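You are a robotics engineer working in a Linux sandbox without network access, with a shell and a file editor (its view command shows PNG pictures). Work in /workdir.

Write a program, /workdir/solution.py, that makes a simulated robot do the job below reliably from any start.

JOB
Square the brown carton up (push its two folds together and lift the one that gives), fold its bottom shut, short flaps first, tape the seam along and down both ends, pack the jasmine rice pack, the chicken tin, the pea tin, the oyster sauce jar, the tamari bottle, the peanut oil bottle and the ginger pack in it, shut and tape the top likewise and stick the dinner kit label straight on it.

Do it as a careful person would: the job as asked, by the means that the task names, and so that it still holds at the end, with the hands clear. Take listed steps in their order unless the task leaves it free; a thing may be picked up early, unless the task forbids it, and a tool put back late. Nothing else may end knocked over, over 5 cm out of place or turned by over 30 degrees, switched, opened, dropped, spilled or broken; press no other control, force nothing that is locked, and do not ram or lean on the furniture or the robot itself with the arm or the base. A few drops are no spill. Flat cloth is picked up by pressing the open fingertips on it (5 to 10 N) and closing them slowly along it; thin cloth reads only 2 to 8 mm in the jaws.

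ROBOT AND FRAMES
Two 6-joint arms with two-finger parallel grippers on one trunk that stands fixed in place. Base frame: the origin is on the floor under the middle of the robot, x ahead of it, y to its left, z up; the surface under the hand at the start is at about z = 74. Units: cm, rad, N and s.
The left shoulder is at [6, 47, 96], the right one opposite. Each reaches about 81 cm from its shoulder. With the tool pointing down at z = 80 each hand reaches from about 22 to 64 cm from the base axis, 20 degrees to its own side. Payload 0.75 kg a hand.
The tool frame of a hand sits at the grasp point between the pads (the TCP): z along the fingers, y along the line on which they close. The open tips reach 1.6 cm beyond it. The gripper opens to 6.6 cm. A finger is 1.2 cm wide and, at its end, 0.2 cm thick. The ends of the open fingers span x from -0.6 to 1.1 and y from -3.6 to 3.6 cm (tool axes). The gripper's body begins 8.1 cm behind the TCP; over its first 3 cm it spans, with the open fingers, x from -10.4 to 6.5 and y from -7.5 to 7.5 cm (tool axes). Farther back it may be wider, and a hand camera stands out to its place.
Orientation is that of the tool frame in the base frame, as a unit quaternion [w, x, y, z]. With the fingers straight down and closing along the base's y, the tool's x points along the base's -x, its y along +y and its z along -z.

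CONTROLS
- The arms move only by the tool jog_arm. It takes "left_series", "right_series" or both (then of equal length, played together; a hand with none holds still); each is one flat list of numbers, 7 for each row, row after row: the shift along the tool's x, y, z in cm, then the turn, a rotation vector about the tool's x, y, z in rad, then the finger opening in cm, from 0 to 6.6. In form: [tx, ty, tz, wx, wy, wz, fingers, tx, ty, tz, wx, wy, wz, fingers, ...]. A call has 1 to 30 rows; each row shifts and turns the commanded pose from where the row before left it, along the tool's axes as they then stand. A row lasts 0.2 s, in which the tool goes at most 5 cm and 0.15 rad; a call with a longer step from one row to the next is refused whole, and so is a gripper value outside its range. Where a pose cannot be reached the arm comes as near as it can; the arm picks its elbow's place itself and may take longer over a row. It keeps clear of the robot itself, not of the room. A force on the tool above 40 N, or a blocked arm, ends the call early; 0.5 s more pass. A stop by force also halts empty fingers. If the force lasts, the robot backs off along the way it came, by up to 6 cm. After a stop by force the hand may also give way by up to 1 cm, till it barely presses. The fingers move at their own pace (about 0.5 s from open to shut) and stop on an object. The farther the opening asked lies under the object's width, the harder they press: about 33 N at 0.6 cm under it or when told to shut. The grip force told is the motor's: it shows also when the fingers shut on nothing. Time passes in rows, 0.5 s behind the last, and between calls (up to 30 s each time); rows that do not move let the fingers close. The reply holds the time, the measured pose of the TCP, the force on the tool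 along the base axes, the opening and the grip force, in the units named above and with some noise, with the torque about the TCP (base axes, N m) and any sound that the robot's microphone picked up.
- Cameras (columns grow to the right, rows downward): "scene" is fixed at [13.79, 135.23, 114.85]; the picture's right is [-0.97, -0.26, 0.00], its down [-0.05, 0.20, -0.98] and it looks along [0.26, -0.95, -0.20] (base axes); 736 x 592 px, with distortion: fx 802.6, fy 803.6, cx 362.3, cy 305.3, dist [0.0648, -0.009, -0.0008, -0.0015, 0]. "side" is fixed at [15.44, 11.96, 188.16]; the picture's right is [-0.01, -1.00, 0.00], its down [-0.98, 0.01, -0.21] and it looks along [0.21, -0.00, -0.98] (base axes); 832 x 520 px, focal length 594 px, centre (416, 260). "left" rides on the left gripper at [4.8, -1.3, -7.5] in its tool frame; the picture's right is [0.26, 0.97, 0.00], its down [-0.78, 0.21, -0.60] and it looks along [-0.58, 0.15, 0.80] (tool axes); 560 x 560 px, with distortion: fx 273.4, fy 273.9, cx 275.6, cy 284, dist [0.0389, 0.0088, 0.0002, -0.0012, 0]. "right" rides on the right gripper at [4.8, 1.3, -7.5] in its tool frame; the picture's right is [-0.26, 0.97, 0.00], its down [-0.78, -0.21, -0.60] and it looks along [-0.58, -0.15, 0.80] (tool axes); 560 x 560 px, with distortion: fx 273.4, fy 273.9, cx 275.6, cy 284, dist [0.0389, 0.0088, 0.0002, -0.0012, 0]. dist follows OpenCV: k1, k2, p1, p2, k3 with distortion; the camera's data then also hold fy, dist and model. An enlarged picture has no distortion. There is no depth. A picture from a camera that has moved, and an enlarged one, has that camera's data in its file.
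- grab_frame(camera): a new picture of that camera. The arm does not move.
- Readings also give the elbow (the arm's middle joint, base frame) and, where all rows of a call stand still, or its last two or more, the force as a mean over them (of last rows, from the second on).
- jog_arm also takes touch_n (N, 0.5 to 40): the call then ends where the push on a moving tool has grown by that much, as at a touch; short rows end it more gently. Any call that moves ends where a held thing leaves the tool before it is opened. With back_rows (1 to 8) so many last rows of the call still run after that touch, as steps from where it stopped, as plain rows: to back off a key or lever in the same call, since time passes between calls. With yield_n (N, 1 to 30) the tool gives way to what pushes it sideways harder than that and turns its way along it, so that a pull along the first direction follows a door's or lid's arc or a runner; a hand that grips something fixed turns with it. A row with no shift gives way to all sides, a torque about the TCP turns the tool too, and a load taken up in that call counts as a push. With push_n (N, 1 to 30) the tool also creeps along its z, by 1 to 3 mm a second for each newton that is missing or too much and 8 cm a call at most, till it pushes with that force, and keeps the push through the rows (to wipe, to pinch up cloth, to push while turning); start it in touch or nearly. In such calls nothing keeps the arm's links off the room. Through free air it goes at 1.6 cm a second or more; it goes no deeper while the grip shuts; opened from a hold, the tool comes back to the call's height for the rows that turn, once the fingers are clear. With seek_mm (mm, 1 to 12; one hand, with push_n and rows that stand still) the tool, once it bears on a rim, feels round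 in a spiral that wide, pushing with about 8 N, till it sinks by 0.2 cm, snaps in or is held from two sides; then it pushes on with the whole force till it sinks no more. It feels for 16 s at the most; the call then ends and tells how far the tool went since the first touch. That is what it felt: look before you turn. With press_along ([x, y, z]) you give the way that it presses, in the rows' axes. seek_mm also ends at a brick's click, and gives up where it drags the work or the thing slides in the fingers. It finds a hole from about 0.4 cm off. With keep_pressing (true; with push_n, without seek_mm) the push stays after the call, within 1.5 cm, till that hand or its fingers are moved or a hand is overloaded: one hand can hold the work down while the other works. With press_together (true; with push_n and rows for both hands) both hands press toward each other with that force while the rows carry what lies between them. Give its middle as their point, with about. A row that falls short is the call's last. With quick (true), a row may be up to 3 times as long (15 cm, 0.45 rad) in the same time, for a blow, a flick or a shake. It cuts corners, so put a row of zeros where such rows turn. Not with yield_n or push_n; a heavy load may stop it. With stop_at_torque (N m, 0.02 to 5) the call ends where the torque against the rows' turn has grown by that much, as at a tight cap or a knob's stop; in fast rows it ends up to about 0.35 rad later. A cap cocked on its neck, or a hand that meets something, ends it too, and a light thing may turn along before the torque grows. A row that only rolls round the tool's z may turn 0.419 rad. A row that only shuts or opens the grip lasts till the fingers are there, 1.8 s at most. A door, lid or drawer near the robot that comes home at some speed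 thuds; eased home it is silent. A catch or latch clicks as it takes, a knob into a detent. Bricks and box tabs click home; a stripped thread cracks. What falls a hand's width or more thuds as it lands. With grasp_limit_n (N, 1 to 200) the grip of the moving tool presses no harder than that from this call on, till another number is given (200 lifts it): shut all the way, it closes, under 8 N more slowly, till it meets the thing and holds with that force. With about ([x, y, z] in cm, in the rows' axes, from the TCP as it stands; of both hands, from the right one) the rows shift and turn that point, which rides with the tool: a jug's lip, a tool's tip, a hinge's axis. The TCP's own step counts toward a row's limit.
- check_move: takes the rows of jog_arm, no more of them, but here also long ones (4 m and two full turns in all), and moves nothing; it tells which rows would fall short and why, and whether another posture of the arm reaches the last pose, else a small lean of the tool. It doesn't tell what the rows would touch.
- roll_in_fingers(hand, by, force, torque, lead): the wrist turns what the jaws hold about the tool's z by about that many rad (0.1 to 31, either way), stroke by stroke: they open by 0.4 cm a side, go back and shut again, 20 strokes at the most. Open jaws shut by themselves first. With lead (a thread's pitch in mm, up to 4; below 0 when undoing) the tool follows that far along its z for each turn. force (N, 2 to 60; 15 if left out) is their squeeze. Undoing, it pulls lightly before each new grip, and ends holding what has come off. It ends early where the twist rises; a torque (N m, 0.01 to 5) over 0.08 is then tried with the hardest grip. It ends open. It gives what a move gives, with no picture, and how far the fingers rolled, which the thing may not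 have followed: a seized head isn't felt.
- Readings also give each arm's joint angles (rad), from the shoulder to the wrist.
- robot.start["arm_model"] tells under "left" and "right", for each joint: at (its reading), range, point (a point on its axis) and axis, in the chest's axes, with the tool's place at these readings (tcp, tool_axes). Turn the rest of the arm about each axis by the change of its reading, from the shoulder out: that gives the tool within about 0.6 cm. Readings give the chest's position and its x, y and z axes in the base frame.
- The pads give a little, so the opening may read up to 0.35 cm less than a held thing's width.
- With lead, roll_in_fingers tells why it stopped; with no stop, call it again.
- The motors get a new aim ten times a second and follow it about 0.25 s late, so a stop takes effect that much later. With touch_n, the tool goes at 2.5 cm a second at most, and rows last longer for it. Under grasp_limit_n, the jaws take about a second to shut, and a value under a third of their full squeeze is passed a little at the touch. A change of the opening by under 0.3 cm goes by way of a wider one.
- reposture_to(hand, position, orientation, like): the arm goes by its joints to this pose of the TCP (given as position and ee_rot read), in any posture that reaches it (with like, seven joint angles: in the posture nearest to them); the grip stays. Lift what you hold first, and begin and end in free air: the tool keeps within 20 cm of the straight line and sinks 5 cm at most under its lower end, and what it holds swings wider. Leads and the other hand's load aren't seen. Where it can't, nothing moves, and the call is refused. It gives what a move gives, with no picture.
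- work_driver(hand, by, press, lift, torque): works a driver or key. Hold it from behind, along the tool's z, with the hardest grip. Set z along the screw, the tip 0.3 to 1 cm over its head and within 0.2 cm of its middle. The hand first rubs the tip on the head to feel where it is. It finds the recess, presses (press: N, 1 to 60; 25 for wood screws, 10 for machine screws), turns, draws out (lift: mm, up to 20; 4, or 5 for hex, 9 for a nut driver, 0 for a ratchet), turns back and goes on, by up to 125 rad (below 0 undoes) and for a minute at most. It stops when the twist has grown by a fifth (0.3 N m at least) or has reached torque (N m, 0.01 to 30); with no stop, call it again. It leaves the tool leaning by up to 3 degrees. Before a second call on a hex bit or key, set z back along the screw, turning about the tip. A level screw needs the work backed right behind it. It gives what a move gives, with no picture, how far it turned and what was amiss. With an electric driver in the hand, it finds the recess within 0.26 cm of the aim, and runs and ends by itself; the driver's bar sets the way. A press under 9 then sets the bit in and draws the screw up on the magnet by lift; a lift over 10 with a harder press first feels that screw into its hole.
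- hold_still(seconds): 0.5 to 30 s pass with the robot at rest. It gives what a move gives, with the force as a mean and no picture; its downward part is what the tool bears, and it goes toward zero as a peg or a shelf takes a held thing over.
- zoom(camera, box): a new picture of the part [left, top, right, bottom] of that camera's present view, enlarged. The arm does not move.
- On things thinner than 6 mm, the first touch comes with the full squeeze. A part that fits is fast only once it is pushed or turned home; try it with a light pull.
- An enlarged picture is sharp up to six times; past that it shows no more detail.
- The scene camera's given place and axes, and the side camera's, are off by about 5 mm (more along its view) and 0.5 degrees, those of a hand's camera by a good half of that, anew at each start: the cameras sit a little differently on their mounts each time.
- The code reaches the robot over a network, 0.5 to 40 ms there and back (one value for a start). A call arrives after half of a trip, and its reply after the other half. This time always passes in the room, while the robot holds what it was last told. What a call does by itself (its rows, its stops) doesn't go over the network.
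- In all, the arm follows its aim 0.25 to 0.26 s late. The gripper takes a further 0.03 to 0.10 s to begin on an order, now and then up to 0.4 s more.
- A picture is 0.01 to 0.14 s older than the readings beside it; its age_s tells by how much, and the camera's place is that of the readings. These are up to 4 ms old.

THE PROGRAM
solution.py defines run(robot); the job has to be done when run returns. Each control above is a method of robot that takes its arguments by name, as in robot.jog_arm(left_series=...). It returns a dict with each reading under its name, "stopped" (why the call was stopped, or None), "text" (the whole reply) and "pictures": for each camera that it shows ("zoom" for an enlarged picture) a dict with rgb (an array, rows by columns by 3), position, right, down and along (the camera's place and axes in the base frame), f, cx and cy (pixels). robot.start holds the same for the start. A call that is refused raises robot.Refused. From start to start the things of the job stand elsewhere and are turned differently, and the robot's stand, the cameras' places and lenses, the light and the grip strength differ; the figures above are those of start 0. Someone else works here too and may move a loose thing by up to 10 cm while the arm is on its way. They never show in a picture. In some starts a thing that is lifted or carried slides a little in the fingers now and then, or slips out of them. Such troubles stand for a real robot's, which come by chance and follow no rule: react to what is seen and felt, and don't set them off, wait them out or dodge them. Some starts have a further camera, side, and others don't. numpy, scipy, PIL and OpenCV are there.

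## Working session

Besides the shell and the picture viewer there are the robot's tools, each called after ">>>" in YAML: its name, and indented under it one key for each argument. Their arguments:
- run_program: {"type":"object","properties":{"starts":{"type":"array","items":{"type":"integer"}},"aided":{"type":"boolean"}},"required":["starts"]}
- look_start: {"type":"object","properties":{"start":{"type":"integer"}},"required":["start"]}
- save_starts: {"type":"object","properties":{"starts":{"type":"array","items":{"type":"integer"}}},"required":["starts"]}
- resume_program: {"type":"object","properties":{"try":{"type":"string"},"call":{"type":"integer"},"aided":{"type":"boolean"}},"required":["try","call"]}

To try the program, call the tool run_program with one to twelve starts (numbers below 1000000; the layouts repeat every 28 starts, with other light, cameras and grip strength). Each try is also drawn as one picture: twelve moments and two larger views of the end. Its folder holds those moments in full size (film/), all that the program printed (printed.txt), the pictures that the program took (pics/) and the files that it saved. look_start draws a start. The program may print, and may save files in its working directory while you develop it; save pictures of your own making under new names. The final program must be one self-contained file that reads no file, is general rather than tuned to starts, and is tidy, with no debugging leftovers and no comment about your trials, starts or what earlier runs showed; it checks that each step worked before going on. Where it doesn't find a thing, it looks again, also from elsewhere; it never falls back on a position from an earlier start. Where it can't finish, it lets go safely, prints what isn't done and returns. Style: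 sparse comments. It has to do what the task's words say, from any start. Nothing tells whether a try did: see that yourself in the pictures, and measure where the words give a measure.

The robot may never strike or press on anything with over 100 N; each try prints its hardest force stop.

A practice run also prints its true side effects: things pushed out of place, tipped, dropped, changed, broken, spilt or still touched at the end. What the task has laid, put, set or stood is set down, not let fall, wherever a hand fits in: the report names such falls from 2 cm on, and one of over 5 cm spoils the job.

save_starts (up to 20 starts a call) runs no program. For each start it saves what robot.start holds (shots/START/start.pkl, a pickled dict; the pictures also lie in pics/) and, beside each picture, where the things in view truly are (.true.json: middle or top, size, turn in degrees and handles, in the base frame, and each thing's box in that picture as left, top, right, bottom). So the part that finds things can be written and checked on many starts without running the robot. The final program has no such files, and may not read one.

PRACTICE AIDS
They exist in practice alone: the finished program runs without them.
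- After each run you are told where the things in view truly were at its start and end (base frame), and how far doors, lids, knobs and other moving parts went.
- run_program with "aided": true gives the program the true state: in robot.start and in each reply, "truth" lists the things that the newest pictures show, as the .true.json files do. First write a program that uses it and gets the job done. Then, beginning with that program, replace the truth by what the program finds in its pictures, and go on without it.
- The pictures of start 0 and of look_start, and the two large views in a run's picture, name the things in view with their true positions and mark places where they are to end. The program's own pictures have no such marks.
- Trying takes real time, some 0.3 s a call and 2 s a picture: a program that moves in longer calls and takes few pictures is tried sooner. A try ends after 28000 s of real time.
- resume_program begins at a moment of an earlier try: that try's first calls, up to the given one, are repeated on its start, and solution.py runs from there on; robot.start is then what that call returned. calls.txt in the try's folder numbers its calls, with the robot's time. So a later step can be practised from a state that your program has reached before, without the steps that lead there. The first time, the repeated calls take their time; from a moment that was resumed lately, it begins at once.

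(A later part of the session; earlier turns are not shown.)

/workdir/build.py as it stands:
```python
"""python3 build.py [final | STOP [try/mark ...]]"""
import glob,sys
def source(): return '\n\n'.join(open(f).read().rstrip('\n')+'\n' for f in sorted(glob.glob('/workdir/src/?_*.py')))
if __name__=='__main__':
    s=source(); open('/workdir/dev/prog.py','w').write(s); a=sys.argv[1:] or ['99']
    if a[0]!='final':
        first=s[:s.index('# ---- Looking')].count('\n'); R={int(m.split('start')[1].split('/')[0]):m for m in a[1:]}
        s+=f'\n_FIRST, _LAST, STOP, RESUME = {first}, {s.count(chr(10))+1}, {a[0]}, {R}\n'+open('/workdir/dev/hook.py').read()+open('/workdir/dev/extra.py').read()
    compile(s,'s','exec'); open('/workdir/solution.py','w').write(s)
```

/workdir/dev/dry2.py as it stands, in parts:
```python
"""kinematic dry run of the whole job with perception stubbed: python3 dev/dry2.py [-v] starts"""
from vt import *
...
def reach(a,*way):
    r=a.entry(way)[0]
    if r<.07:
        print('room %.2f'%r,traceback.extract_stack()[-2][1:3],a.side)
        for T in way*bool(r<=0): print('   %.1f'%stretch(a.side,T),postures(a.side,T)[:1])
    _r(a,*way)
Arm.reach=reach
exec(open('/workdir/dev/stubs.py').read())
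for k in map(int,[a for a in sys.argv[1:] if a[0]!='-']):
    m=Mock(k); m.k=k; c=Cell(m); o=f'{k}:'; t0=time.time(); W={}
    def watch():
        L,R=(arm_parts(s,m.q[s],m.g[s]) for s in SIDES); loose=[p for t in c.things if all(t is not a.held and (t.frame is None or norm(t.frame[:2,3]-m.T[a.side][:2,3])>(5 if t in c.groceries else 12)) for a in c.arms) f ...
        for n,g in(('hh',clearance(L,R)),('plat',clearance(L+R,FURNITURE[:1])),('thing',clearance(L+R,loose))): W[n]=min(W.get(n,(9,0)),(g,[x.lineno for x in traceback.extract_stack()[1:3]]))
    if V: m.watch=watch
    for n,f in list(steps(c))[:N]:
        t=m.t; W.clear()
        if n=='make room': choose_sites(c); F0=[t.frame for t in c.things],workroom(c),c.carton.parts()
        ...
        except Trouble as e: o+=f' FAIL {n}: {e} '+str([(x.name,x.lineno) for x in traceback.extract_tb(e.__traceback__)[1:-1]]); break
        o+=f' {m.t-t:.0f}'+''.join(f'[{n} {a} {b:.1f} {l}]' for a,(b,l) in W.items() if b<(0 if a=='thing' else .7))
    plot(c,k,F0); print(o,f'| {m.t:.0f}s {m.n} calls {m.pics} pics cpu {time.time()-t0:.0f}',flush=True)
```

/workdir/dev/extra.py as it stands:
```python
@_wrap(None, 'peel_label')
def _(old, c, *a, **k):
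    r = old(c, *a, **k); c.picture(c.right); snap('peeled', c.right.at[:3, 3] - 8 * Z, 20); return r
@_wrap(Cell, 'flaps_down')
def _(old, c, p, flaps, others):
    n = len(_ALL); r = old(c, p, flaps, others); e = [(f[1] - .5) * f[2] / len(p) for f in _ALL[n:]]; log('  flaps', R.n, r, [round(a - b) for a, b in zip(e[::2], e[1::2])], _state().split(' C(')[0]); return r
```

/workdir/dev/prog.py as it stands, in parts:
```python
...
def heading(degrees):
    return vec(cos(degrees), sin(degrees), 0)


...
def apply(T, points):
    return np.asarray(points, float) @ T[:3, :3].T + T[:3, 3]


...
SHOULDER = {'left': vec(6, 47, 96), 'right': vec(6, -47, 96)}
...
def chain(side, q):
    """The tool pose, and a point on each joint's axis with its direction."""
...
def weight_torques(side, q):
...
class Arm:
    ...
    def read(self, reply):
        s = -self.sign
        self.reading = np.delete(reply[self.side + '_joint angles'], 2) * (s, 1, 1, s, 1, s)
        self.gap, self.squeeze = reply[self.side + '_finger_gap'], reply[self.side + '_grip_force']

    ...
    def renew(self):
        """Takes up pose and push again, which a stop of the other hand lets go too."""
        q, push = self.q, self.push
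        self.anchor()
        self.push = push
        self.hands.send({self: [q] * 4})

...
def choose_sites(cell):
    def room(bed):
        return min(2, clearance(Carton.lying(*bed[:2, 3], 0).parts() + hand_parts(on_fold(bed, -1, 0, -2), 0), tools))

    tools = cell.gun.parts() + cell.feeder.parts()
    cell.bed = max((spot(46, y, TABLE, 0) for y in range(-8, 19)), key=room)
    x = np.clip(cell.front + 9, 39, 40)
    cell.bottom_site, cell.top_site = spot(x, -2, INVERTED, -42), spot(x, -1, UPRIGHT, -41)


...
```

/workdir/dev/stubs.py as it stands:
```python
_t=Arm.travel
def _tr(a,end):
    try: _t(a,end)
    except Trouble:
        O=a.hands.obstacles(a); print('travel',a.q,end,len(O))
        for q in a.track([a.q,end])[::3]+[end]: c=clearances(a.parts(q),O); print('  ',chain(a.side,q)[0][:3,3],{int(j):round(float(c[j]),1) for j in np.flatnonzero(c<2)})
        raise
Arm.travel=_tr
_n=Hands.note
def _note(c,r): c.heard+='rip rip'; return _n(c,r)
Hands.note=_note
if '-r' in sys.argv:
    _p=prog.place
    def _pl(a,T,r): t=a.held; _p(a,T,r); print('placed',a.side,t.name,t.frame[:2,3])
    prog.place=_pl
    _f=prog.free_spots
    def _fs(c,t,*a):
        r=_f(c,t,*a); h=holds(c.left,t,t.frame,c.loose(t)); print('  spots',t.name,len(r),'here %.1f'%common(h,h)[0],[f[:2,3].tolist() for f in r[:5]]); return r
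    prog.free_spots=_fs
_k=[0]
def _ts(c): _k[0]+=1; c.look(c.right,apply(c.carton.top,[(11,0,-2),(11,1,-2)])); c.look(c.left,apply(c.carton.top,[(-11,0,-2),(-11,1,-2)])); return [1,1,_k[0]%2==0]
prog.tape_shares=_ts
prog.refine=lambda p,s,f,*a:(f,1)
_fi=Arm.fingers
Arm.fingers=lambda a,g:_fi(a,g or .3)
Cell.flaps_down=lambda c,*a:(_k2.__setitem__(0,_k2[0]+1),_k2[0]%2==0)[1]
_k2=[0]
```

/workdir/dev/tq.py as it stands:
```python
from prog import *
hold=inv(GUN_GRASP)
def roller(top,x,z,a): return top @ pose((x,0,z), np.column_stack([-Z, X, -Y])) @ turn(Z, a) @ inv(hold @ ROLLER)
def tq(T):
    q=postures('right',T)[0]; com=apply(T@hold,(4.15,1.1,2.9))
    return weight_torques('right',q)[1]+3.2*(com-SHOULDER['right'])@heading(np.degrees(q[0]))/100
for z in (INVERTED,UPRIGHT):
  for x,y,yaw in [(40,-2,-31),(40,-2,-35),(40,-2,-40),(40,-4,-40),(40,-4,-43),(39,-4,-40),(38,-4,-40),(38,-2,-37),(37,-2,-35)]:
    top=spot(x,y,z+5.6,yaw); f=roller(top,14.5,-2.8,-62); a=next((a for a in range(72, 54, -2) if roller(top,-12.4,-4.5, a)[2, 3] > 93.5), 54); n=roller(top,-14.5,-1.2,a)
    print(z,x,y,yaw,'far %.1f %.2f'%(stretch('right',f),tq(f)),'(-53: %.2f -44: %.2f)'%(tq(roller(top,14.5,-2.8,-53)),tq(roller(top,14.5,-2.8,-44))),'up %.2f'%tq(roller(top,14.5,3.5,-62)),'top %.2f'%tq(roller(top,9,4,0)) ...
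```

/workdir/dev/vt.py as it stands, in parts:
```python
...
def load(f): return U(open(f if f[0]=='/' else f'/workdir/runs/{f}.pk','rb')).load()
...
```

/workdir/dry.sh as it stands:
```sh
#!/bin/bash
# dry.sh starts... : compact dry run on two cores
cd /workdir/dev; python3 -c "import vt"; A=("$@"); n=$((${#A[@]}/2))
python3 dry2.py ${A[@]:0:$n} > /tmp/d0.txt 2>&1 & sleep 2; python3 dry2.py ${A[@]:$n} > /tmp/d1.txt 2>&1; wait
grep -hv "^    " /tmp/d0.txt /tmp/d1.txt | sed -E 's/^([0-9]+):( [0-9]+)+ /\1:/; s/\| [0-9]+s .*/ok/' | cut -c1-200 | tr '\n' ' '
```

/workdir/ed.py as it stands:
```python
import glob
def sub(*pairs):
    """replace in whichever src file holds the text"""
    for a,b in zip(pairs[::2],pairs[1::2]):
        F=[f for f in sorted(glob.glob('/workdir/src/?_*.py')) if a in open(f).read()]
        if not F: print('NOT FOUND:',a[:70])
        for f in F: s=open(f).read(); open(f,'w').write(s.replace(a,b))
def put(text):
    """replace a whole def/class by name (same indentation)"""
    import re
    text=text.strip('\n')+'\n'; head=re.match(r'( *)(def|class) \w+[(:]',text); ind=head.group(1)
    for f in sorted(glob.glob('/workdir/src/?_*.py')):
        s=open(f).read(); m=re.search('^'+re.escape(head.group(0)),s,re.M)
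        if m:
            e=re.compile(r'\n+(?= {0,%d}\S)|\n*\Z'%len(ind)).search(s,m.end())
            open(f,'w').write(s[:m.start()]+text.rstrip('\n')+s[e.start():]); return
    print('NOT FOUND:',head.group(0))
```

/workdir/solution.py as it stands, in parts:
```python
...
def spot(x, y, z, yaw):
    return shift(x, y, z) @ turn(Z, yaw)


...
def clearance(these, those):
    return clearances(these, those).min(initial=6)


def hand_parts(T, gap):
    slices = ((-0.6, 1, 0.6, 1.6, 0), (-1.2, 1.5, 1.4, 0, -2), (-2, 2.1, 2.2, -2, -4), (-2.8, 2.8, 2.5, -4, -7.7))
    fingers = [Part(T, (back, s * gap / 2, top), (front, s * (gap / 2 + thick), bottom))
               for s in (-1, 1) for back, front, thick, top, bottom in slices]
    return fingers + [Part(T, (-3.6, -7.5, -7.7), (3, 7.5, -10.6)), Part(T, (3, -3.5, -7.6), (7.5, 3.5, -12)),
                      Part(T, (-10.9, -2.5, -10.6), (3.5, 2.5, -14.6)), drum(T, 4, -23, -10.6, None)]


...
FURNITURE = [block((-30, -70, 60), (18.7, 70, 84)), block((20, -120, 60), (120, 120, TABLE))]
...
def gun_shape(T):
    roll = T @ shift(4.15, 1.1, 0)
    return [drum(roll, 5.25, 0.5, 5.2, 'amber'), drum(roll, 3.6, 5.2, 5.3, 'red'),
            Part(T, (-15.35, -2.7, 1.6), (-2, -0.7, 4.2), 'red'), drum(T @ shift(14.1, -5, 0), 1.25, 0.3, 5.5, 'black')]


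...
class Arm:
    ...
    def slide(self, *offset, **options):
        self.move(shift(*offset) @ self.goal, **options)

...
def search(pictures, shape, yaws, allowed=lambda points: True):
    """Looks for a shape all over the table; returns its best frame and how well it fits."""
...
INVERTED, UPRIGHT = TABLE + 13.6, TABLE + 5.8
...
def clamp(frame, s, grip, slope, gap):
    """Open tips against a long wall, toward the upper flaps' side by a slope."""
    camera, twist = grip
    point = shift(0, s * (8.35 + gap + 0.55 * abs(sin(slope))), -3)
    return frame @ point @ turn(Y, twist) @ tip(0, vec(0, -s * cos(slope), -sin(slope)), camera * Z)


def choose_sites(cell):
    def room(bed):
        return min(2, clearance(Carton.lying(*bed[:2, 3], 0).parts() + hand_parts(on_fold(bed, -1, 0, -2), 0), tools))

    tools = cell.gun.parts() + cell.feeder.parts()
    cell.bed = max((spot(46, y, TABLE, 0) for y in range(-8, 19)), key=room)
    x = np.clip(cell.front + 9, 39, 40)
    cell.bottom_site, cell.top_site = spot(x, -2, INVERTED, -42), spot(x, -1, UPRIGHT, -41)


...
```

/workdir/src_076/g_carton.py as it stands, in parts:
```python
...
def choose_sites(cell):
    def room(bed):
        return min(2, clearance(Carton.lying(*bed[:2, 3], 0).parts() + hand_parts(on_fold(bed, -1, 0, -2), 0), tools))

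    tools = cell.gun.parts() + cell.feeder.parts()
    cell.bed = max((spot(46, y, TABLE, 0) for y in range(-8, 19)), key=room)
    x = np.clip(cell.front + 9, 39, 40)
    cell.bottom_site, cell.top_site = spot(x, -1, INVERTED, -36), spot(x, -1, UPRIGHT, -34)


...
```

```bash
cd /workdir; python3 - <<'E'
s=open('dev/dry2.py').read()
s=s.replace("exec(open('/workdir/dev/stubs.py').read())","""exec(open('/workdir/dev/stubs.py').read())
_row=Arm.row; TQ=[0,0]
def row(a,q,rem):
    t=weight_torques(a.side,q)[1]+a.weight*(1.5 if a.weight<1.5 else 1)*(apply(chain(a.side,q)[0],a.load[0].frame[:3,3] if a.load else Z)-SHOULDER[a.side])@heading(np.degrees(q[0]))/100
    if t>TQ[0]: TQ[:]=t,(a.side[0],[x.lineno for x in traceback.extract_stack()[1:4]])
    return _row(a,q,rem)
Arm.row=row""")
s=s.replace("t=m.t; W.clear()","t=m.t; W.clear(); TQ[0]=0").replace("        o+=f' {m.t-t:.0f}'+","        o+=f'[{n} tq {TQ[0]:.1f} {TQ[1]}]'*bool(TQ[0]>11.4)+f' {m.t-t:.0f}'+")
open('dev/dry2.py','w').write(s)
E
cd dev; python3 -c "import vt"; (timeout 550 python3 dry2.py -v 0 5 > /tmp/d0.txt 2>&1 &  timeout 550 python3 dry2.py -v 16 20 > /tmp/d1.txt 2>&1; wait); cat /tmp/d0.txt /tmp/d1.txt
```

```text
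room 0.06 (1431, 'take_flap') left
room 0.06 (1431, 'take_flap') left
room -0.05 (1580, 'turn_over') right
   28.6 [array([ 0.97, -0.01,  2.35, -3.04,  0.05, -3.05])]
   29.3 [array([ 0.96,  0.22,  2.33,  3.13,  0.25, -2.95])]
   32.3 [array([ 0.95,  0.29,  2.21,  3.09,  0.2 , -2.91])]
   32.2 [array([ 0.96,  0.06,  2.22, -2.92,  0.11,  3.11])]
   36.8 [array([ 0.49,  0.52,  2.03,  2.06,  1.26, -2.49])]
   37.6 [array([ 0.47,  0.53,  2.  ,  2.04,  1.26, -2.81])]
   38.3 [array([ 0.46,  0.53,  1.97,  2.03,  1.25, -3.13])]
   38.8 [array([0.45, 0.52, 1.95, 2.01, 1.24, 2.83])]
   39.1 [array([0.45, 0.5 , 1.94, 2.  , 1.23, 2.52])]
   39.1 [array([0.45, 0.48, 1.94, 1.99, 1.22, 2.19])]
   38.8 [array([0.45, 0.45, 1.95, 1.99, 1.21, 1.86])]
   38.3 [array([0.46, 0.42, 1.97, 1.99, 1.2 , 1.51])]
   37.7 [array([0.47, 0.39, 2.  , 2.  , 1.2 , 1.16])]
   36.9 [array([0.49, 0.37, 2.03, 2.02, 1.19, 0.8 ])]
   32.6 [array([ 0.97,  0.08,  2.2 , -3.  ,  0.11,  0.04])]
   32.4 [array([0.96, 0.27, 2.21, 3.08, 0.2 , 0.24])]
   32.0 [array([0.96, 0.34, 2.22, 3.08, 0.27, 0.23])]
   29.2 [array([0.97, 0.28, 2.33, 3.11, 0.32, 0.21])]
   28.1 [array([ 0.98, -0.02,  2.37,  3.13,  0.06,  0.2 ])]
0: 4[make room tq 11.9 ('l', [1904, 1373, 1266])] 74 20 25 22[stand it up plat -2.2 [1449, 1434]] 20 155 214 0 FAIL turn the carton over: the right hand cannot work at [ 29. -12.  92.] [('turn_over', 1580), ('reach', 46), ('reach', 612)] | 539s 294 calls 32 pics cpu 13
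room 0.06 (1431, 'take_flap') left
room 0.06 (1431, 'take_flap') left
room -0.05 (1580, 'turn_over') right
   28.6 [array([ 0.97, -0.01,  2.35, -3.04,  0.05, -3.05])]
   29.3 [array([ 0.96,  0.22,  2.33,  3.13,  0.25, -2.95])]
   32.3 [array([ 0.95,  0.29,  2.21,  3.09,  0.2 , -2.91])]
   32.2 [array([ 0.96,  0.06,  2.22, -2.92,  0.11,  3.11])]
   36.8 [array([ 0.49,  0.52,  2.03,  2.06,  1.26, -2.49])]
   37.6 [array([ 0.47,  0.53,  2.  ,  2.04,  1.26, -2.81])]
   38.3 [array([ 0.46,  0.53,  1.97,  2.03,  1.25, -3.13])]
   38.8 [array([0.45, 0.52, 1.95, 2.01, 1.24, 2.83])]
   39.1 [array([0.45, 0.5 , 1.94, 2.  , 1.23, 2.52])]
   39.1 [array([0.45, 0.48, 1.94, 1.99, 1.22, 2.19])]
   38.8 [array([0.45, 0.45, 1.95, 1.99, 1.21, 1.86])]
   38.3 [array([0.46, 0.42, 1.97, 1.99, 1.2 , 1.51])]
   37.7 [array([0.47, 0.39, 2.  , 2.  , 1.2 , 1.16])]
   36.9 [array([0.49, 0.37, 2.03, 2.02, 1.19, 0.8 ])]
   32.6 [array([ 0.97,  0.08,  2.2 , -3.  ,  0.11,  0.04])]
   32.4 [array([0.96, 0.27, 2.21, 3.08, 0.2 , 0.24])]
   32.0 [array([0.96, 0.34, 2.22, 3.08, 0.27, 0.23])]
   29.2 [array([0.97, 0.28, 2.33, 3.11, 0.32, 0.21])]
   28.1 [array([ 0.98, -0.02,  2.37,  3.13,  0.06,  0.2 ])]
5: 4 101 23 27 22[stand it up plat -2.3 [1449, 1434]] 20 155 214 0 FAIL turn the carton over: the right hand cannot work at [ 29. -12.  92.] [('turn_over', 1580), ('reach', 46), ('reach', 612)] | 570s 309 calls 34 pics cpu 15
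room 0.06 (1431, 'take_flap') left
room 0.06 (1431, 'take_flap') left
room -0.05 (1580, 'turn_over') right
   28.6 [array([ 0.97, -0.01,  2.35, -3.04,  0.05, -3.05])]
   29.3 [array([ 0.96,  0.22,  2.33,  3.13,  0.25, -2.95])]
   32.3 [array([ 0.95,  0.29,  2.21,  3.09,  0.2 , -2.91])]
   32.2 [array([ 0.96,  0.06,  2.22, -2.92,  0.11,  3.11])]
   36.8 [array([ 0.49,  0.52,  2.03,  2.06,  1.26, -2.49])]
   37.6 [array([ 0.47,  0.53,  2.  ,  2.04,  1.26, -2.81])]
   38.3 [array([ 0.46,  0.53,  1.97,  2.03,  1.25, -3.13])]
   38.8 [array([0.45, 0.52, 1.95, 2.01, 1.24, 2.83])]
   39.1 [array([0.45, 0.5 , 1.94, 2.  , 1.23, 2.52])]
   39.1 [array([0.45, 0.48, 1.94, 1.99, 1.22, 2.19])]
   38.8 [array([0.45, 0.45, 1.95, 1.99, 1.21, 1.86])]
   38.3 [array([0.46, 0.42, 1.97, 1.99, 1.2 , 1.51])]
   37.7 [array([0.47, 0.39, 2.  , 2.  , 1.2 , 1.16])]
   36.9 [array([0.49, 0.37, 2.03, 2.02, 1.19, 0.8 ])]
   32.6 [array([ 0.97,  0.08,  2.2 , -3.  ,  0.11,  0.04])]
   32.4 [array([0.96, 0.27, 2.21, 3.08, 0.2 , 0.24])]
   32.0 [array([0.96, 0.34, 2.22, 3.08, 0.27, 0.23])]
   29.2 [array([0.97, 0.28, 2.33, 3.11, 0.32, 0.21])]
   28.1 [array([ 0.98, -0.02,  2.37,  3.13,  0.06,  0.2 ])]
16: 5[make room tq 12.0 ('r', [1904, 1374, 1374])] 106 19 28 21[stand it up plat -2.1 [1449, 1434]] 20 155 221 27 FAIL turn the carton over: the right hand cannot work at [ 29. -12.  92.] [('turn_over', 1580), ('reach', 46), ('reach', 612)] | 605s 336 calls 38 pics cpu 21
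room 0.06 (1431, 'take_flap') left
room 0.06 (1431, 'take_flap') left
room -0.05 (1580, 'turn_over') right
   28.6 [array([ 0.97, -0.01,  2.35, -3.04,  0.05, -3.05])]
   29.3 [array([ 0.96,  0.22,  2.33,  3.13,  0.25, -2.95])]
   32.3 [array([ 0.95,  0.29,  2.21,  3.09,  0.2 , -2.91])]
   32.2 [array([ 0.96,  0.06,  2.22, -2.92,  0.11,  3.11])]
   36.8 [array([ 0.49,  0.52,  2.03,  2.06,  1.26, -2.49])]
   37.6 [array([ 0.47,  0.53,  2.  ,  2.04,  1.26, -2.81])]
   38.3 [array([ 0.46,  0.53,  1.97,  2.03,  1.25, -3.13])]
   38.8 [array([0.45, 0.52, 1.95, 2.01, 1.24, 2.83])]
   39.1 [array([0.45, 0.5 , 1.94, 2.  , 1.23, 2.52])]
   39.1 [array([0.45, 0.48, 1.94, 1.99, 1.22, 2.19])]
   38.8 [array([0.45, 0.45, 1.95, 1.99, 1.21, 1.86])]
   38.3 [array([0.46, 0.42, 1.97, 1.99, 1.2 , 1.51])]
   37.7 [array([0.47, 0.39, 2.  , 2.  , 1.2 , 1.16])]
   36.9 [array([0.49, 0.37, 2.03, 2.02, 1.19, 0.8 ])]
   32.6 [array([ 0.97,  0.08,  2.2 , -3.  ,  0.11,  0.04])]
   32.4 [array([0.96, 0.27, 2.21, 3.08, 0.2 , 0.24])]
   32.0 [array([0.96, 0.34, 2.22, 3.08, 0.27, 0.23])]
   29.2 [array([0.97, 0.28, 2.33, 3.11, 0.32, 0.21])]
   28.1 [array([ 0.98, -0.02,  2.37,  3.13,  0.06,  0.2 ])]
20: 4[make room tq 11.6 ('l', [1904, 1373, 1266])] 74 19 25 22[stand it up plat -2.2 [1449, 1435]] 20 155 212 0 FAIL turn the carton over: the right hand cannot work at [ 29. -12.  92.] [('turn_over', 1580), ('reach', 46), ('reach', 612)] | 535s 285 calls 30 pics cpu 13
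```

```bash
cd /workdir; cat > /tmp/e3.py <<'E'
from ed import *
sub('''    camera, twist = grip
    point =''','''    (camera, twist), slope = grip, slope * (5 + s) / 6
    point =''','spot(x, -2, INVERTED, -42), spot(x, -1, UPRIGHT, -41)','spot(x, -2, INVERTED, -41), spot(x, -1, UPRIGHT, -40)')
E
PYTHONPATH=. python3 /tmp/e3.py; python3 build.py; sed -i "s/print('room %.2f'%r,traceback.extract_stack()\[-2\]\[1:3\],a.side)/print('room %.2f'%r,[x[1:3] for x in traceback.extract_stack()[1:-1]],a.side,np.round(a.entry(way)[1],2).tolist())/; s/for T in way\*bool(r<=0)/for T in way[::3]*bool(r<=0)/" dev/dry2.py; cat dev/stubs.py; sed -n 1429,1436p solution.py; cd dev;  python3 -c "import vt"; (timeout 550 python3 dry2.py -v 0 > /tmp/d0.txt 2>&1 &  timeout 550 python3 dry2.py -v 2 > /tmp/d1.txt 2>&1; wait); cat /tmp/d0.txt /tmp/d1.txt
```

```text
_t=Arm.travel
def _tr(a,end):
    try: _t(a,end)
    except Trouble:
        O=a.hands.obstacles(a); print('travel',a.q,end,len(O))
        for q in a.track([a.q,end])[::3]+[end]: c=clearances(a.parts(q),O); print('  ',chain(a.side,q)[0][:3,3],{int(j):round(float(c[j]),1) for j in np.flatnonzero(c<2)})
        raise
Arm.travel=_tr
_n=Hands.note
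def _note(c,r): c.heard+='rip rip'; return _n(c,r)
Hands.note=_note
if '-r' in sys.argv:
    _p=prog.place
    def _pl(a,T,r): t=a.held; _p(a,T,r); print('placed',a.side,t.name,t.frame[:2,3])
    prog.place=_pl
    _f=prog.free_spots
    def _fs(c,t,*a):
        r=_f(c,t,*a); h=holds(c.left,t,t.frame,c.loose(t)); print('  spots',t.name,len(r),'here %.1f'%common(h,h)[0],[f[:2,3].tolist() for f in r[:5]]); return r
    prog.free_spots=_fs
_k=[0]
def _ts(c): _k[0]+=1; c.look(c.right,apply(c.carton.top,[(11,0,-2),(11,1,-2)])); c.look(c.left,apply(c.carton.top,[(-11,0,-2),(-11,1,-2)])); return [1,1,_k[0]%2==0]
prog.tape_shares=_ts
prog.refine=lambda p,s,f,*a:(f,1)
_fi=Arm.fingers
Arm.fingers=lambda a,g:_fi(a,g or .3)
Cell.flaps_down=lambda c,*a:(_k2.__setitem__(0,_k2[0]+1),_k2[0]%2==0)[1]
_k2=[0]
        poses, gaps = zip(*way())
        arm.grip = gaps[0]
        arm.reach(*poses, *later)
        for T, gap in zip(poses[1:], gaps[1:]):
            arm.grip = gap
            arm.move(T, speed=6)
        if arm.clasp(0.3):
            return
room -0.01 [(1580, 'turn_over')] right [0.99, 0.05, 2.5, 0.11, -0.49, 0.09]
   24.8 [array([ 0.99,  0.05,  2.5 , -3.03,  0.49, -3.05])]
   29.2 [array([ 0.97,  0.11,  2.33, -3.02,  0.47, -3.07])]
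   38.3 [array([ 0.46,  0.53,  1.97,  2.03,  1.25, -3.13])]
   39.1 [array([0.45, 0.48, 1.94, 1.99, 1.22, 2.19])]
   37.7 [array([0.47, 0.39, 2.  , 2.  , 1.2 , 1.16])]
   29.5 [array([ 0.97,  0.35,  2.32, -3.1 ,  0.63,  0.14])]
   24.3 [array([ 0.99,  0.05,  2.51, -3.05,  0.51,  0.1 ])]
0: 4[make room tq 11.9 ('l', [1904, 1373, 1266])] 74 20 25 22[stand it up plat -2.2 [1449, 1434]] 20 155 214 0 FAIL turn the carton over: the right hand cannot work at [ 29. -13.  91.] [('turn_over', 1580), ('reach', 46), ('reach', 612)] | 539s 294 calls 32 pics cpu 12
room 0.01 [(1580, 'turn_over')] right [0.97, 0.06, 2.49, 0.08, -0.49, 0.11]
room -0.04 [(1646, 'shut_top'), (1624, 'fold_short')] right [0.38, 0.6, 1.4, 0.81, 0.82, 1.75]
   49.9 [array([0.38, 0.6 , 1.4 , 0.81, 0.82, 1.75])]
   48.2 [array([0.45, 0.59, 1.5 , 0.86, 0.72, 1.72])]
   48.6 [array([0.67, 0.47, 1.48, 0.43, 0.75, 2.33])]
   45.7 [array([0.84, 0.51, 1.63, 0.03, 0.45, 3.09])]
2: 4 48 16 28 22[stand it up plat -2.1 [1449, 1434]] 20 155 227 0 35[turn the carton over plat -1.4 [1585, 1574]] 32 30[pack the chicken tin tq 12.4 ('l', [1915, 1288, 1197])] 22[pack the chicken tin thing -1.3 [1915, 1288]][pack the pea tin tq 11.8 ('l', [1915, 1288, 1215])] 26[pack the oyster sauce jar tq 11.5 ('l', [1915, 1288, 1197])] 22 23 21[pack the peanut oil bottle thing -0.3 [1915, 1288]] 24 FAIL fold the top: the right hand cannot work at [43. -5. 86.] [('shut_top', 1646), ('fold_short', 1624), ('reach', 46), ('reach', 612)] | 763s 427 calls 51 pics cpu 16
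```

```bash
cd /workdir; cat > /tmp/e3.py <<'E'
from ed import *
sub('''    (camera, twist), slope = grip, slope * (5 + s) / 6
    point =''','''    camera, twist = grip
    point =''','spot(x, -2, INVERTED, -41), spot(x, -1, UPRIGHT, -40)','spot(x, -1, INVERTED, -36), spot(x, -1, UPRIGHT, -34)',
'np.clip(cell.front + 9, 39, 40)','np.clip(cell.front + 7, 37, 38)')
E
PYTHONPATH=. python3 /tmp/e3.py; python3 build.py; grep -h "front" runs/07[46]*/log.txt | cut -c1-24 | tr '\n' ' '; cd dev;  python3 -c "import vt"; (timeout 550 python3 dry2.py -v 0 5 > /tmp/d0.txt 2>&1 &  timeout 550 python3 dry2.py -v 2 3 > /tmp/d1.txt 2>&1; wait); cat /tmp/d0.txt /tmp/d1.txt
```

```text
  front 25.5 edge 39.0 j   front 26.0 edge 49.5 j   front 26.0 edge 49.5 j   front 30.5 edge 45.0 j   front 21.0 edge 54.0 j   front 31.5 edge 59.5 j   front 26.0 edge 53.5 j   front 26.0 edge 49.0 j   front 26.5 edge 49.5 j   front 26.0 edge 49.0 j   front 25.5 edge 39.0 j   front 21.0 edge 45.0 j   front 26.0 edge 54.0 j   front 30.5 edge 39.5 j   front 25.5 edge 49.5 j   front 25.5 edge 59.5 j   front 26.0 edge 48.5 j   front 26.0 edge 49.5 j   front 21.0 edge 34.0 j   front 25.5 edge 49.0 j   front 26.0 edge 39.5 j   front 20.5 edge 34.0 j   front 21.0 edge 44.0 j   front 20.5 edge 53.5 j 0: 4[make room tq 11.9 ('l', [1904, 1373, 1266])] 74 20 25 22[stand it up plat -2.2 [1449, 1434]] 21 154 212 0 45[turn the carton over plat 0.6 [1582, 1574]] 31 27[pack the chicken tin tq 11.7 ('l', [1915, 1288, 1215])] 32[pack the chicken tin thing -0.7 [1915, 1288]][pack the pea tin tq 11.5 ('l', [1915, 1288, 1215])] 25[pack the pea tin thing -0.1 [1915, 1288]] 24 21 24[pack the peanut oil bottle thing -0.1 [1915, 1288]] 23 111[fold the top plat 0.6 [1646, 1625]] 229[tape the top plat -1.0 [1824, 1794]] 58[stick the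 label on hh 0.6 [1884, 1872]] | 1183s 657 calls 76 pics cpu 28
5: 4 101 23 27 22[stand it up plat -2.3 [1449, 1434]] 21 154 213 0 45[turn the carton over plat 0.6 [1582, 1574]] 31 28[pack the chicken tin tq 11.7 ('l', [1915, 1288, 1215])] 24[pack the chicken tin thing -0.7 [1915, 1288]][pack the pea tin tq 11.5 ('l', [1915, 1288, 1215])] 25[pack the pea tin thing -0.4 [1915, 1288]] 22 24 22[pack the peanut oil bottle thing -0.4 [1915, 1288]] 22 111[fold the top plat 0.3 [1646, 1625]] 229[tape the top plat -1.0 [1824, 1794]] 58[stick the label on hh 0.7 [1884, 1872]] | 1206s 670 calls 78 pics cpu 31
Traceback (most recent call last):
  File "/workdir/dev/dry2.py", line 2, in <module>
    from vt import *
  File "/workdir/dev/vt.py", line 5, in <module>
    np.set_printoptions(precision=2,suppress=True,linewidth=200)
    ^^
NameError: name 'np' is not defined
```

```bash
cd /workdir; sed -n '1794p;1625p;1574p' solution.py; cd dev; cat > tq2.py <<'E'
from tq import *
print()
for x in (40,39,38,37):
  for yaw in (-31,-34):
    top=spot(x,-1.3,UPRIGHT+5.6,yaw); o=[]
    for xx,z in ((-14.5,-1.2),(-12.4,-1.2),(-12.4,-3.4),(-12.4,-4.5)):
        a=next((a for a in range(72, 54, -2) if roller(top,xx,z, a)[2, 3] > 93.5), 54); T=roller(top,xx,z,a)
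        o.append((a,np.round([clearance([p],FURNITURE[:1]) for p in hand_parts(T,2.2)[8:]+gun_shape(T@hold)],1).tolist()))
    print(x,yaw,o[-1], apply(T,(7.5,0,-12)).round(1))
E
python3 tq2.py | tail -8
```

```text
        cell.move({arm: plan[arm][1][first:last] for arm in cell.arms}, speed)
        cell.both(lambda s: [short(s, *step) for step in lift], 8)
        if roll(force * X, *[near(-12.4, z, aside) for z in (-1.2, -2.3, -3.4, -4.5)]):
40 -31 (54, [2.0, 2.6, 5.7, 5.8, 4.6, 6.0, 6.0, 6.0]) [18.1 -1.9 89.4]
40 -34 (54, [2.0, 2.6, 5.7, 5.8, 4.9, 6.0, 6.0, 6.0]) [18.1 -0.8 89.4]
39 -31 (54, [2.0, 2.6, 5.7, 5.8, 3.9, 5.4, 6.0, 6.0]) [17.1 -1.9 89.4]
39 -34 (54, [2.0, 2.6, 5.7, 5.8, 4.2, 5.7, 6.0, 6.0]) [17.1 -0.8 89.4]
38 -31 (54, [2.0, 2.6, 5.7, 5.8, 3.3, 4.8, 6.0, 6.0]) [16.1 -1.9 89.4]
38 -34 (54, [2.0, 2.6, 5.7, 5.8, 3.6, 5.1, 6.0, 6.0]) [16.1 -0.8 89.4]
37 -31 (54, [2.0, 2.6, 5.7, 5.8, 2.6, 4.2, 6.0, 5.3]) [15.1 -1.9 89.4]
37 -34 (54, [2.0, 2.6, 5.7, 5.8, 2.9, 4.4, 6.0, 5.5]) [15.1 -0.8 89.4]
```

```bash
cd /workdir; sed -i 's/TQ\[0\]>11.4/TQ[0]>11.95/' dev/dry2.py; ./dry.sh $(seq 0 27) | sed -E 's/ [0-9]+( [0-9]+)+//g'
```

```text
0:ok 1:ok 2:28[pack the chicken tin tq 12.4 ('l', [1915, 1288, 1197])] ok 3:ok 4:ok 5:ok 6:ok 7:ok 8:ok 9:ok 10:ok 11:22[pack the peanut oil bottle tq 12.1 ('l', [1915, 1288, 1197])] ok 12:ok 13:ok room 0.06 [(1904, '<lambda>'), (1373, 'make_room'), (1266, 'make_handy'), (1256, 'set_aside'), (1187, 'pick')] left [-0.52, 0.84, 1.04, 0.53, 0.7, -0.84] 14: 4[make room tq 12.5 ('l', [1904, 1373, 1266])] ok 15:ok 16: 5[make room tq 12.0 ('r', [1904, 1374, 1374])] ok 17: 4[make room tq 12.5 ('l', [1904, 1373, 1266])] ok 18:ok 19:ok 20:ok 21:ok 22:ok 23: 4[make room tq 12.4 ('l', [1904, 1373, 1266])] ok 24: 4[make room tq 12.2 ('l', [1904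, 1373, 1266])] ok 25: 5[make room tq 12.5 ('r', [1904, 1374, 1374])][pack the oyster sauce jar tq 12.4 ('l', [1915, 1288, 1197])] ok 26:ok 27:ok 
```

```bash
cd /workdir; cat > dev/lf.py <<'E'
import re,glob,math
o=[]
for d in sorted(glob.glob('/workdir/runs/07[2346]*')):
    src=open(d+'/solution.py').read().split('\n'); n=[i+1 for i,l in enumerate(src) if l.strip()=='arm.slide(0, 0, 5, speed=10)']
    name=''
    for l in open(d+'/moves.txt'):
        if 'sight' in l and l.startswith('  '): name=l.split()[5][:4]
        m=re.search(r'pick:(\d+) \| (.) \((.*?)\) e\((.*?)\) F(\[.*?\])',l)
        if m and int(m[1]) in n:
            p=eval(m[3]); o.append((round(math.hypot(p[0]-6,p[1]-(47 if m[2]=='l' else -47)),1),d[-11:],name,m[2],p[2],m[4],m[5]))
for x in sorted(o)[-14:]: print(*x)
print(sorted(o,key=lambda x:eval(x[5])[2])[:4])
E
python3 dev/lf.py
```

```text
65.2 076_start44 jasm r 86.6 0.2,-0.4,-0.8 [0, 1, -6]
65.3 /072_start9 tama l 87.0 0.2,0.0,-1.1 [-1, 0, -7]
65.6 072_start26 pea l 85.4 0.1,-0.1,-0.6 [0, 1, -7]
65.7 072_start16 jasm r 87.0 0.1,0.1,-0.5 [0, 0, -7]
65.8 073_start26 pea l 85.3 0.0,-0.1,-0.7 [0, 0, -7]
66.8 074_start14 oyst l 84.4 -0.1,0.1,-0.8 [3, 0, -6]
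67.0 076_start28 chic l 83.9 0.1,-0.2,-0.6 [-1, 1, -6]
67.5 074_start25 chic r 84.0 0.1,-0.1,-0.5 [0, -1, -7]
69.3 074_start25 oyst l 84.3 -0.1,0.1,-0.8 [2, 0, -6]
69.6 076_start30 chic l 84.1 -0.2,0.1,-0.5 [0, 0, -6]
70.2 073_start23 oyst l 84.7 -0.2,-0.1,-0.3 [-1, 0, -7]
70.2 074_start24 jasm l 86.6 0.0,-0.0,-0.7 [-2, 0, -7]
70.7 074_start14 chic l 83.9 -0.0,0.0,-0.5 [8, -4, -6]
71.5 074_start17 ging l 84.6 0.1,-0.2,0.1 [2, -1, -5]
[(65.3, '/072_start9', 'tama', 'l', 87.0, '0.2,0.0,-1.1', '[-1, 0, -7]'), (57.7, '072_start16', 'tama', 'l', 87.4, '0.0,0.4,-1.0', '[1, -1, -6]'), (61.7, '/072_start3', 'oyst', 'l', 84.3, '-0.1,-0.0,-1.0', '[3, -1, -6]'), (59.2, '076_start44', 'pea', 'l', 85.2, '-0.2,0.1,-0.9', '[1, -1, -7]')]
```

```bash
cd /workdir
python3 build.py
```

```text
(no output)
```

>>> run_program:
  starts: [28,44,33,48,49,50,51,54,39,40,41,53]
  aided: true

```text
start 28: the program ran to its end; ended at 462 s after 276 calls; force stops 0; side effects: kit carton back bottom is still touched; kit carton front bottom is still touched; kit gun is still touched; picture: runs/078_start28/film.png
truly, at the start (base frame, cm): brown carton middle [46.1, 5.3, 74.2], turned -102.0 degrees; jasmine rice pack middle [48.1, 43.9, 78.4], turned 143.0 degrees; brown carton inside top [41.2, 6.3, 82.3], turned -102.0 degrees; chicken tin middle [65.9, 17.2, 77.0], turned 174.0 degrees; pea tin middle [61.0, 39.1, 77.7], turned -65.0 degrees; oyster sauce jar middle [46.7, 30.9, 77.3], turned 89.0 degrees; tamari bottle middle [32.0, 35.0, 78.5], turned 75.0 degrees; peanut oil bottle middle [53.4, 33.2, 78.0], turned -109.0 degrees; ginger pack middle [60.7, 28.2, 77.0], turned -103.0 degrees; dinner kit label middle [69.4, -31.3, 81.5], turned -110.0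 degrees; brown carton back bottom flap middle [33.3, -8.3, 75.1], turned to 0.0 degrees (shut 90.0, open 0.0); brown carton right bottom flap middle [33.1, -11.4, 74.5], turned to -0.0 degrees (shut 90.0, open 0.0); brown carton front bottom flap middle [36.6, 7.3, 74.2], turned to 0.0 degrees (shut 90.0, open 0.0); brown carton back wall middle [42.8, -10.3, 75.1], turned to 178.0 degrees (shut 90.0, open 0.0); brown carton left bottom flap middle [37.6, 10.2, 74.8], turned to 0.0 degrees (shut 90.0, open 0.0); brown carton left wall middle [46.7, 8.3, 74.8], turned to 2.0 degrees (shut 90.0, open 0.0)
truly, at the end (base frame, cm): brown carton middle [42.0, 5.7, 87.8], turned 145.0 degrees; jasmine rice pack middle [30.0, 50.4, 78.4], turned -172.0 degrees; brown carton inside top [37.2, -0.9, 92.7], turned 145.0 degrees; chicken tin middle [38.9, 50.7, 77.0], turned -32.0 degrees; pea tin middle [61.0, 39.1, 77.7], turned -65.0 degrees; oyster sauce jar middle [46.6, 50.5, 77.3], turned 117.0 degrees; tamari bottle middle [32.0, 35.0, 78.5], turned 75.0 degrees; peanut oil bottle middle [54.1, 50.8, 78.0], turned -86.0 degrees; ginger pack middle [29.9, 42.9, 77.0], turned -8.0 degrees; dinner kit label middle [69.4, -31.3, 81.5], turned -110.0 degrees; brown carton right bottom flap middle [31.8, 3.1, 92.6], turned to 92.9 degrees (shut 90.0, open 0.0); red tape gun middle [43.6, -5.5, 104.8], turned -36.0 degrees; brown carton front bottom flap middle [39.6, 2.4, 93.3], turned to 90.4 degrees (shut 90.0, open 0.0); brown carton right wall middle [28.4, 5.2, 87.6], turned to 92.2 degrees (shut 90.0, open 0.0); brown carton back bottom flap middle [35.4, -4.7, 93.3], turned to 90.3 degrees (shut 90.0, open 0.0); brown carton back wall middle [33.1, -8.1, 87.8],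 turned to 87.8 degrees (shut 90.0, open 0.0)
truly, parts that move: brown carton back bottom flap turns from 90 (shut) to 0 (open) degrees: 0 at the start, -5 to 90.3 on the way, 90.3 at the end; brown carton right bottom flap turns from 90 (shut) to 0 (open) degrees: -0 at the start, -1.7 to 153.3 on the way, 92.9 at the end; brown carton front bottom flap turns from 90 (shut) to 0 (open) degrees: 0 at the start, -1.5 to 90.4 on the way, 90.4 at the end; brown carton back wall turns from 90 (shut) to 0 (open) degrees: 178 at the start, 87.7 to 178 on the way, 87.8 at the end; brown carton left bottom flap turns from 90 (shut) to 0 (open) degrees: 0 at the start, -3.9 to 149.8 on the way, 90.9 at the end; brown carton left wall turns from 90 (shut) to 0 (open) degrees: 2 at the start, 2 to 135 on the way, 92.3 at the end; brown carton left top flap turns from 90 (shut) to 0 (open) degrees: 0 at the start, 0 to 0 on the way, 0 at the end; brown carton front top flap turns from 90 (shut) to 0 (open) degrees: 0 at the start, 0 to 0.1 on the way, 0.1 at the end
the tape does not stick

start 44: the program ran to its end; ended at 1210 s after 730 calls; force stops 1, the hardest at 40 N; side effects: none; picture: runs/078_start44/film.png
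truly, at the start (base frame, cm): brown carton middle [30.1, -13.0, 74.2], turned -83.0 degrees; jasmine rice pack middle [61.4, -10.8, 78.4], turned -49.0 degrees; brown carton inside top [25.1, -13.6, 82.3], turned -83.0 degrees; chicken tin middle [33.2, 16.0, 77.0], turned 112.0 degrees; pea tin middle [55.3, 13.7, 77.7], turned -7.0 degrees; oyster sauce jar middle [47.0, 5.0, 77.3], turned 41.0 degrees; tamari bottle middle [42.9, 13.9, 78.5], turned 45.0 degrees; peanut oil bottle middle [30.8, 28.2, 78.0], turned -54.0 degrees; ginger pack middle [37.3, 5.3, 77.0], turned -71.0 degrees; dinner kit label middle [72.0, -46.7, 81.5], turned -88.0 degrees; brown carton back top flap middle [41.5, -27.8, 75.1], turned to 0.0 degrees (shut 90.0, open 0.0); brown carton back wall middle [31.9, -28.9, 75.1], turned to 178.0 degrees (shut 90.0, open 0.0); brown carton front top flap middle [39.6, -11.9, 74.2], turned to 0.0 degrees (shut 90.0, open 0.0); brown carton left top flap middle [38.9, -8.9, 74.8], turned to 0.0 degrees (shut 90.0, open 0.0); brown carton left wall middle [29.7, -10.0, 74.8], turned to 2.0 degrees (shut 90.0, open 0.0); brown carton back bottom flap middle [22.3, -30.0, 75.1], turned to 0.0 degrees (shut 90.0, open 0.0)
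truly, at the end (base frame, cm): brown carton middle [42.7, 5.7, 79.7], turned -32.0 degrees; jasmine rice pack middle [30.9, 0.6, 79.1], turned 148.0 degrees; brown carton inside top [38.4, -1.3, 74.8], turned -32.0 degrees; chicken tin middle [44.9, -2.1, 77.7], turned -120.0 degrees; pea tin middle [42.4, -7.9, 78.4], turned -19.0 degrees; oyster sauce jar middle [38.9, -2.2, 77.8], turned -121.0 degrees; tamari bottle middle [34.1, 5.9, 79.2], turned 69.0 degrees; peanut oil bottle middle [34.7, -5.0, 78.3], turned -146.0 degrees; ginger pack middle [39.3, 3.4, 77.3], turned -124.0 degrees; dinner kit label middle [35.4, -4.6, 85.5], turned -122.0 degrees; red tape gun middle [41.4, -51.7, 76.9], turned 18.0 degrees; knob bezel middle [36.7, 43.7, 74.4], turned -90.0 degrees; stove knob middle [44.7, 44.2, 75.4], turned -60.0 degrees; knob bezel middle [36.7, 51.7, 74.4], turned -90.0 degrees; stove knob middle [44.7, 51.7, 75.4], turned -120.0 degrees; igniter cap middle [52.2, 44.2, 75.5], turned -90.0 degrees
truly, parts that move: brown carton back top flap turns from 90 (shut) to 0 (open) degrees: 0 at the start, -114.3 to 90.3 on the way, 90.2 at the end; brown carton back wall turns from 90 (shut) to 0 (open) degrees: 178 at the start, 83.8 to 178 on the way, 88.2 at the end; brown carton front top flap turns from 90 (shut) to 0 (open) degrees: 0 at the start, -113.7 to 90.3 on the way, 90.2 at the end; brown carton left top flap turns from 90 (shut) to 0 (open) degrees: 0 at the start, -116.4 to 99 on the way, 89.9 at the end; brown carton left wall turns from 90 (shut) to 0 (open) degrees: 2 at the start, 2 to 135 on the way, 91.8 at the end; brown carton back bottom flap turns from 90 (shut) to 0 (open) degrees: 0 at the start, -5.3 to 90.3 on the way,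 90 at the end; brown carton left bottom flap turns from 90 (shut) to 0 (open) degrees: 0 at the start, -3.5 to 148.1 on the way, 89.7 at the end; brown carton front bottom flap turns from 90 (shut) to 0 (open) degrees: 0 at the start, -1.5 to 90.3 on the way, 90 at the end

start 33: the program ran to its end; ended at 1114 s after 673 calls; force stops 0; side effects: none; picture: runs/078_start33/film.png
truly, at the start (base frame, cm): brown carton middle [42.8, -0.5, 74.2], turned -79.0 degrees; jasmine rice pack middle [49.5, 31.5, 78.4], turned -140.0 degrees; brown carton inside top [38.0, -1.5, 82.3], turned -79.0 degrees; chicken tin middle [64.7, 34.2, 77.0], turned -167.0 degrees; pea tin middle [35.6, 26.0, 77.7], turned 38.0 degrees; oyster sauce jar middle [32.6, 16.4, 77.3], turned -161.0 degrees; tamari bottle middle [45.0, 22.2, 78.5], turned -144.0 degrees; peanut oil bottle middle [50.6, 42.1, 78.0], turned -126.0 degrees; ginger pack middle [37.9, 40.5, 77.0], turned 23.0 degrees; dinner kit label middle [76.2, -34.4, 81.5], turned -107.0 degrees; brown carton left bottom flap middle [33.2, 0.6, 74.8], turned to 0.0 degrees (shut 90.0, open 0.0); brown carton front bottom flap middle [33.4, -2.4, 74.2], turned to 0.0 degrees (shut 90.0, open 0.0); brown carton left wall middle [42.2, 2.4, 74.8], turned to 2.0 degrees (shut 90.0, open 0.0); brown carton back bottom flap middle [36.6, -18.1, 75.1], turned to 0.0 degrees (shut 90.0, open 0.0); brown carton back wall middle [46.0, -16.2, 75.1], turned to 178.0 degrees (shut 90.0, open 0.0); brown carton left top flap middle [51.3, 4.3, 74.8], turned to 0.0 degrees (shut 90.0, open 0.0)
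truly, at the end (base frame, cm): brown carton middle [41.1, 6.2, 79.7], turned -32.0 degrees; jasmine rice pack middle [29.4, 1.4, 79.1], turned 147.0 degrees; brown carton inside top [36.8, -0.8, 74.8], turned -32.0 degrees; chicken tin middle [43.8, -1.3, 77.7], turned -119.0 degrees; pea tin middle [41.1, -7.5, 78.4], turned 29.0 degrees; oyster sauce jar middle [37.2, -1.9, 77.8], turned -121.0 degrees; tamari bottle middle [32.2, 6.2, 79.2], turned -139.0 degrees; peanut oil bottle middle [33.2, -4.4, 78.3], turned 132.0 degrees; ginger pack middle [37.8, 4.0, 77.3], turned -122.0 degrees; dinner kit label middle [34.0, -3.7, 85.5], turned -122.0 degrees; red tape gun middle [47.6, -35.8, 76.9], turned 3.0 degrees; stove knob middle [49.7, 59.2, 75.4], turned -60.0 degrees; knob bezel middle [41.7, 66.7, 74.4], turned -90.0 degrees; igniter cap middle [57.2, 59.2, 75.5], turned -90.0 degrees; brown carton back top flap middle [34.1, -4.0, 85.3], turned to 90.2 degrees (shut 90.0, open 0.0); stove knob middle [49.7, 66.7, 75.4], turned -120.0 degrees
truly, parts that move: brown carton left bottom flap turns from 90 (shut) to 0 (open) degrees: 0 at the start, -2.8 to 143.2 on the way, 89.7 at the end; brown carton front bottom flap turns from 90 (shut) to 0 (open) degrees: 0 at the start, -2.6 to 90.4 on the way, 90 at the end; brown carton left wall turns from 90 (shut) to 0 (open) degrees: 2 at the start, 2 to 135 on the way, 92 at the end; brown carton back bottom flap turns from 90 (shut) to 0 (open) degrees: 0 at the start, -6.2 to 90.4 on the way, 90 at the end; brown carton back wall turns from 90 (shut) to 0 (open) degrees: 178 at the start, 84.7 to 178 on the way, 88 at the end; brown carton left top flap turns from 90 (shut) to 0 (open) degrees: 0 at the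 start, -102.5 to 98.2 on the way, 89.9 at the end; brown carton front top flap turns from 90 (shut) to 0 (open) degrees: 0 at the start, -115.9 to 90.3 on the way, 90.2 at the end; brown carton right wall turns from 90 (shut) to 0 (open) degrees: 2 at the start, 2 to 135 on the way, 92 at the end

start 48: the program ran to its end; ended at 1097 s after 631 calls; force stops 0; side effects: none; picture: runs/078_start48/film.png
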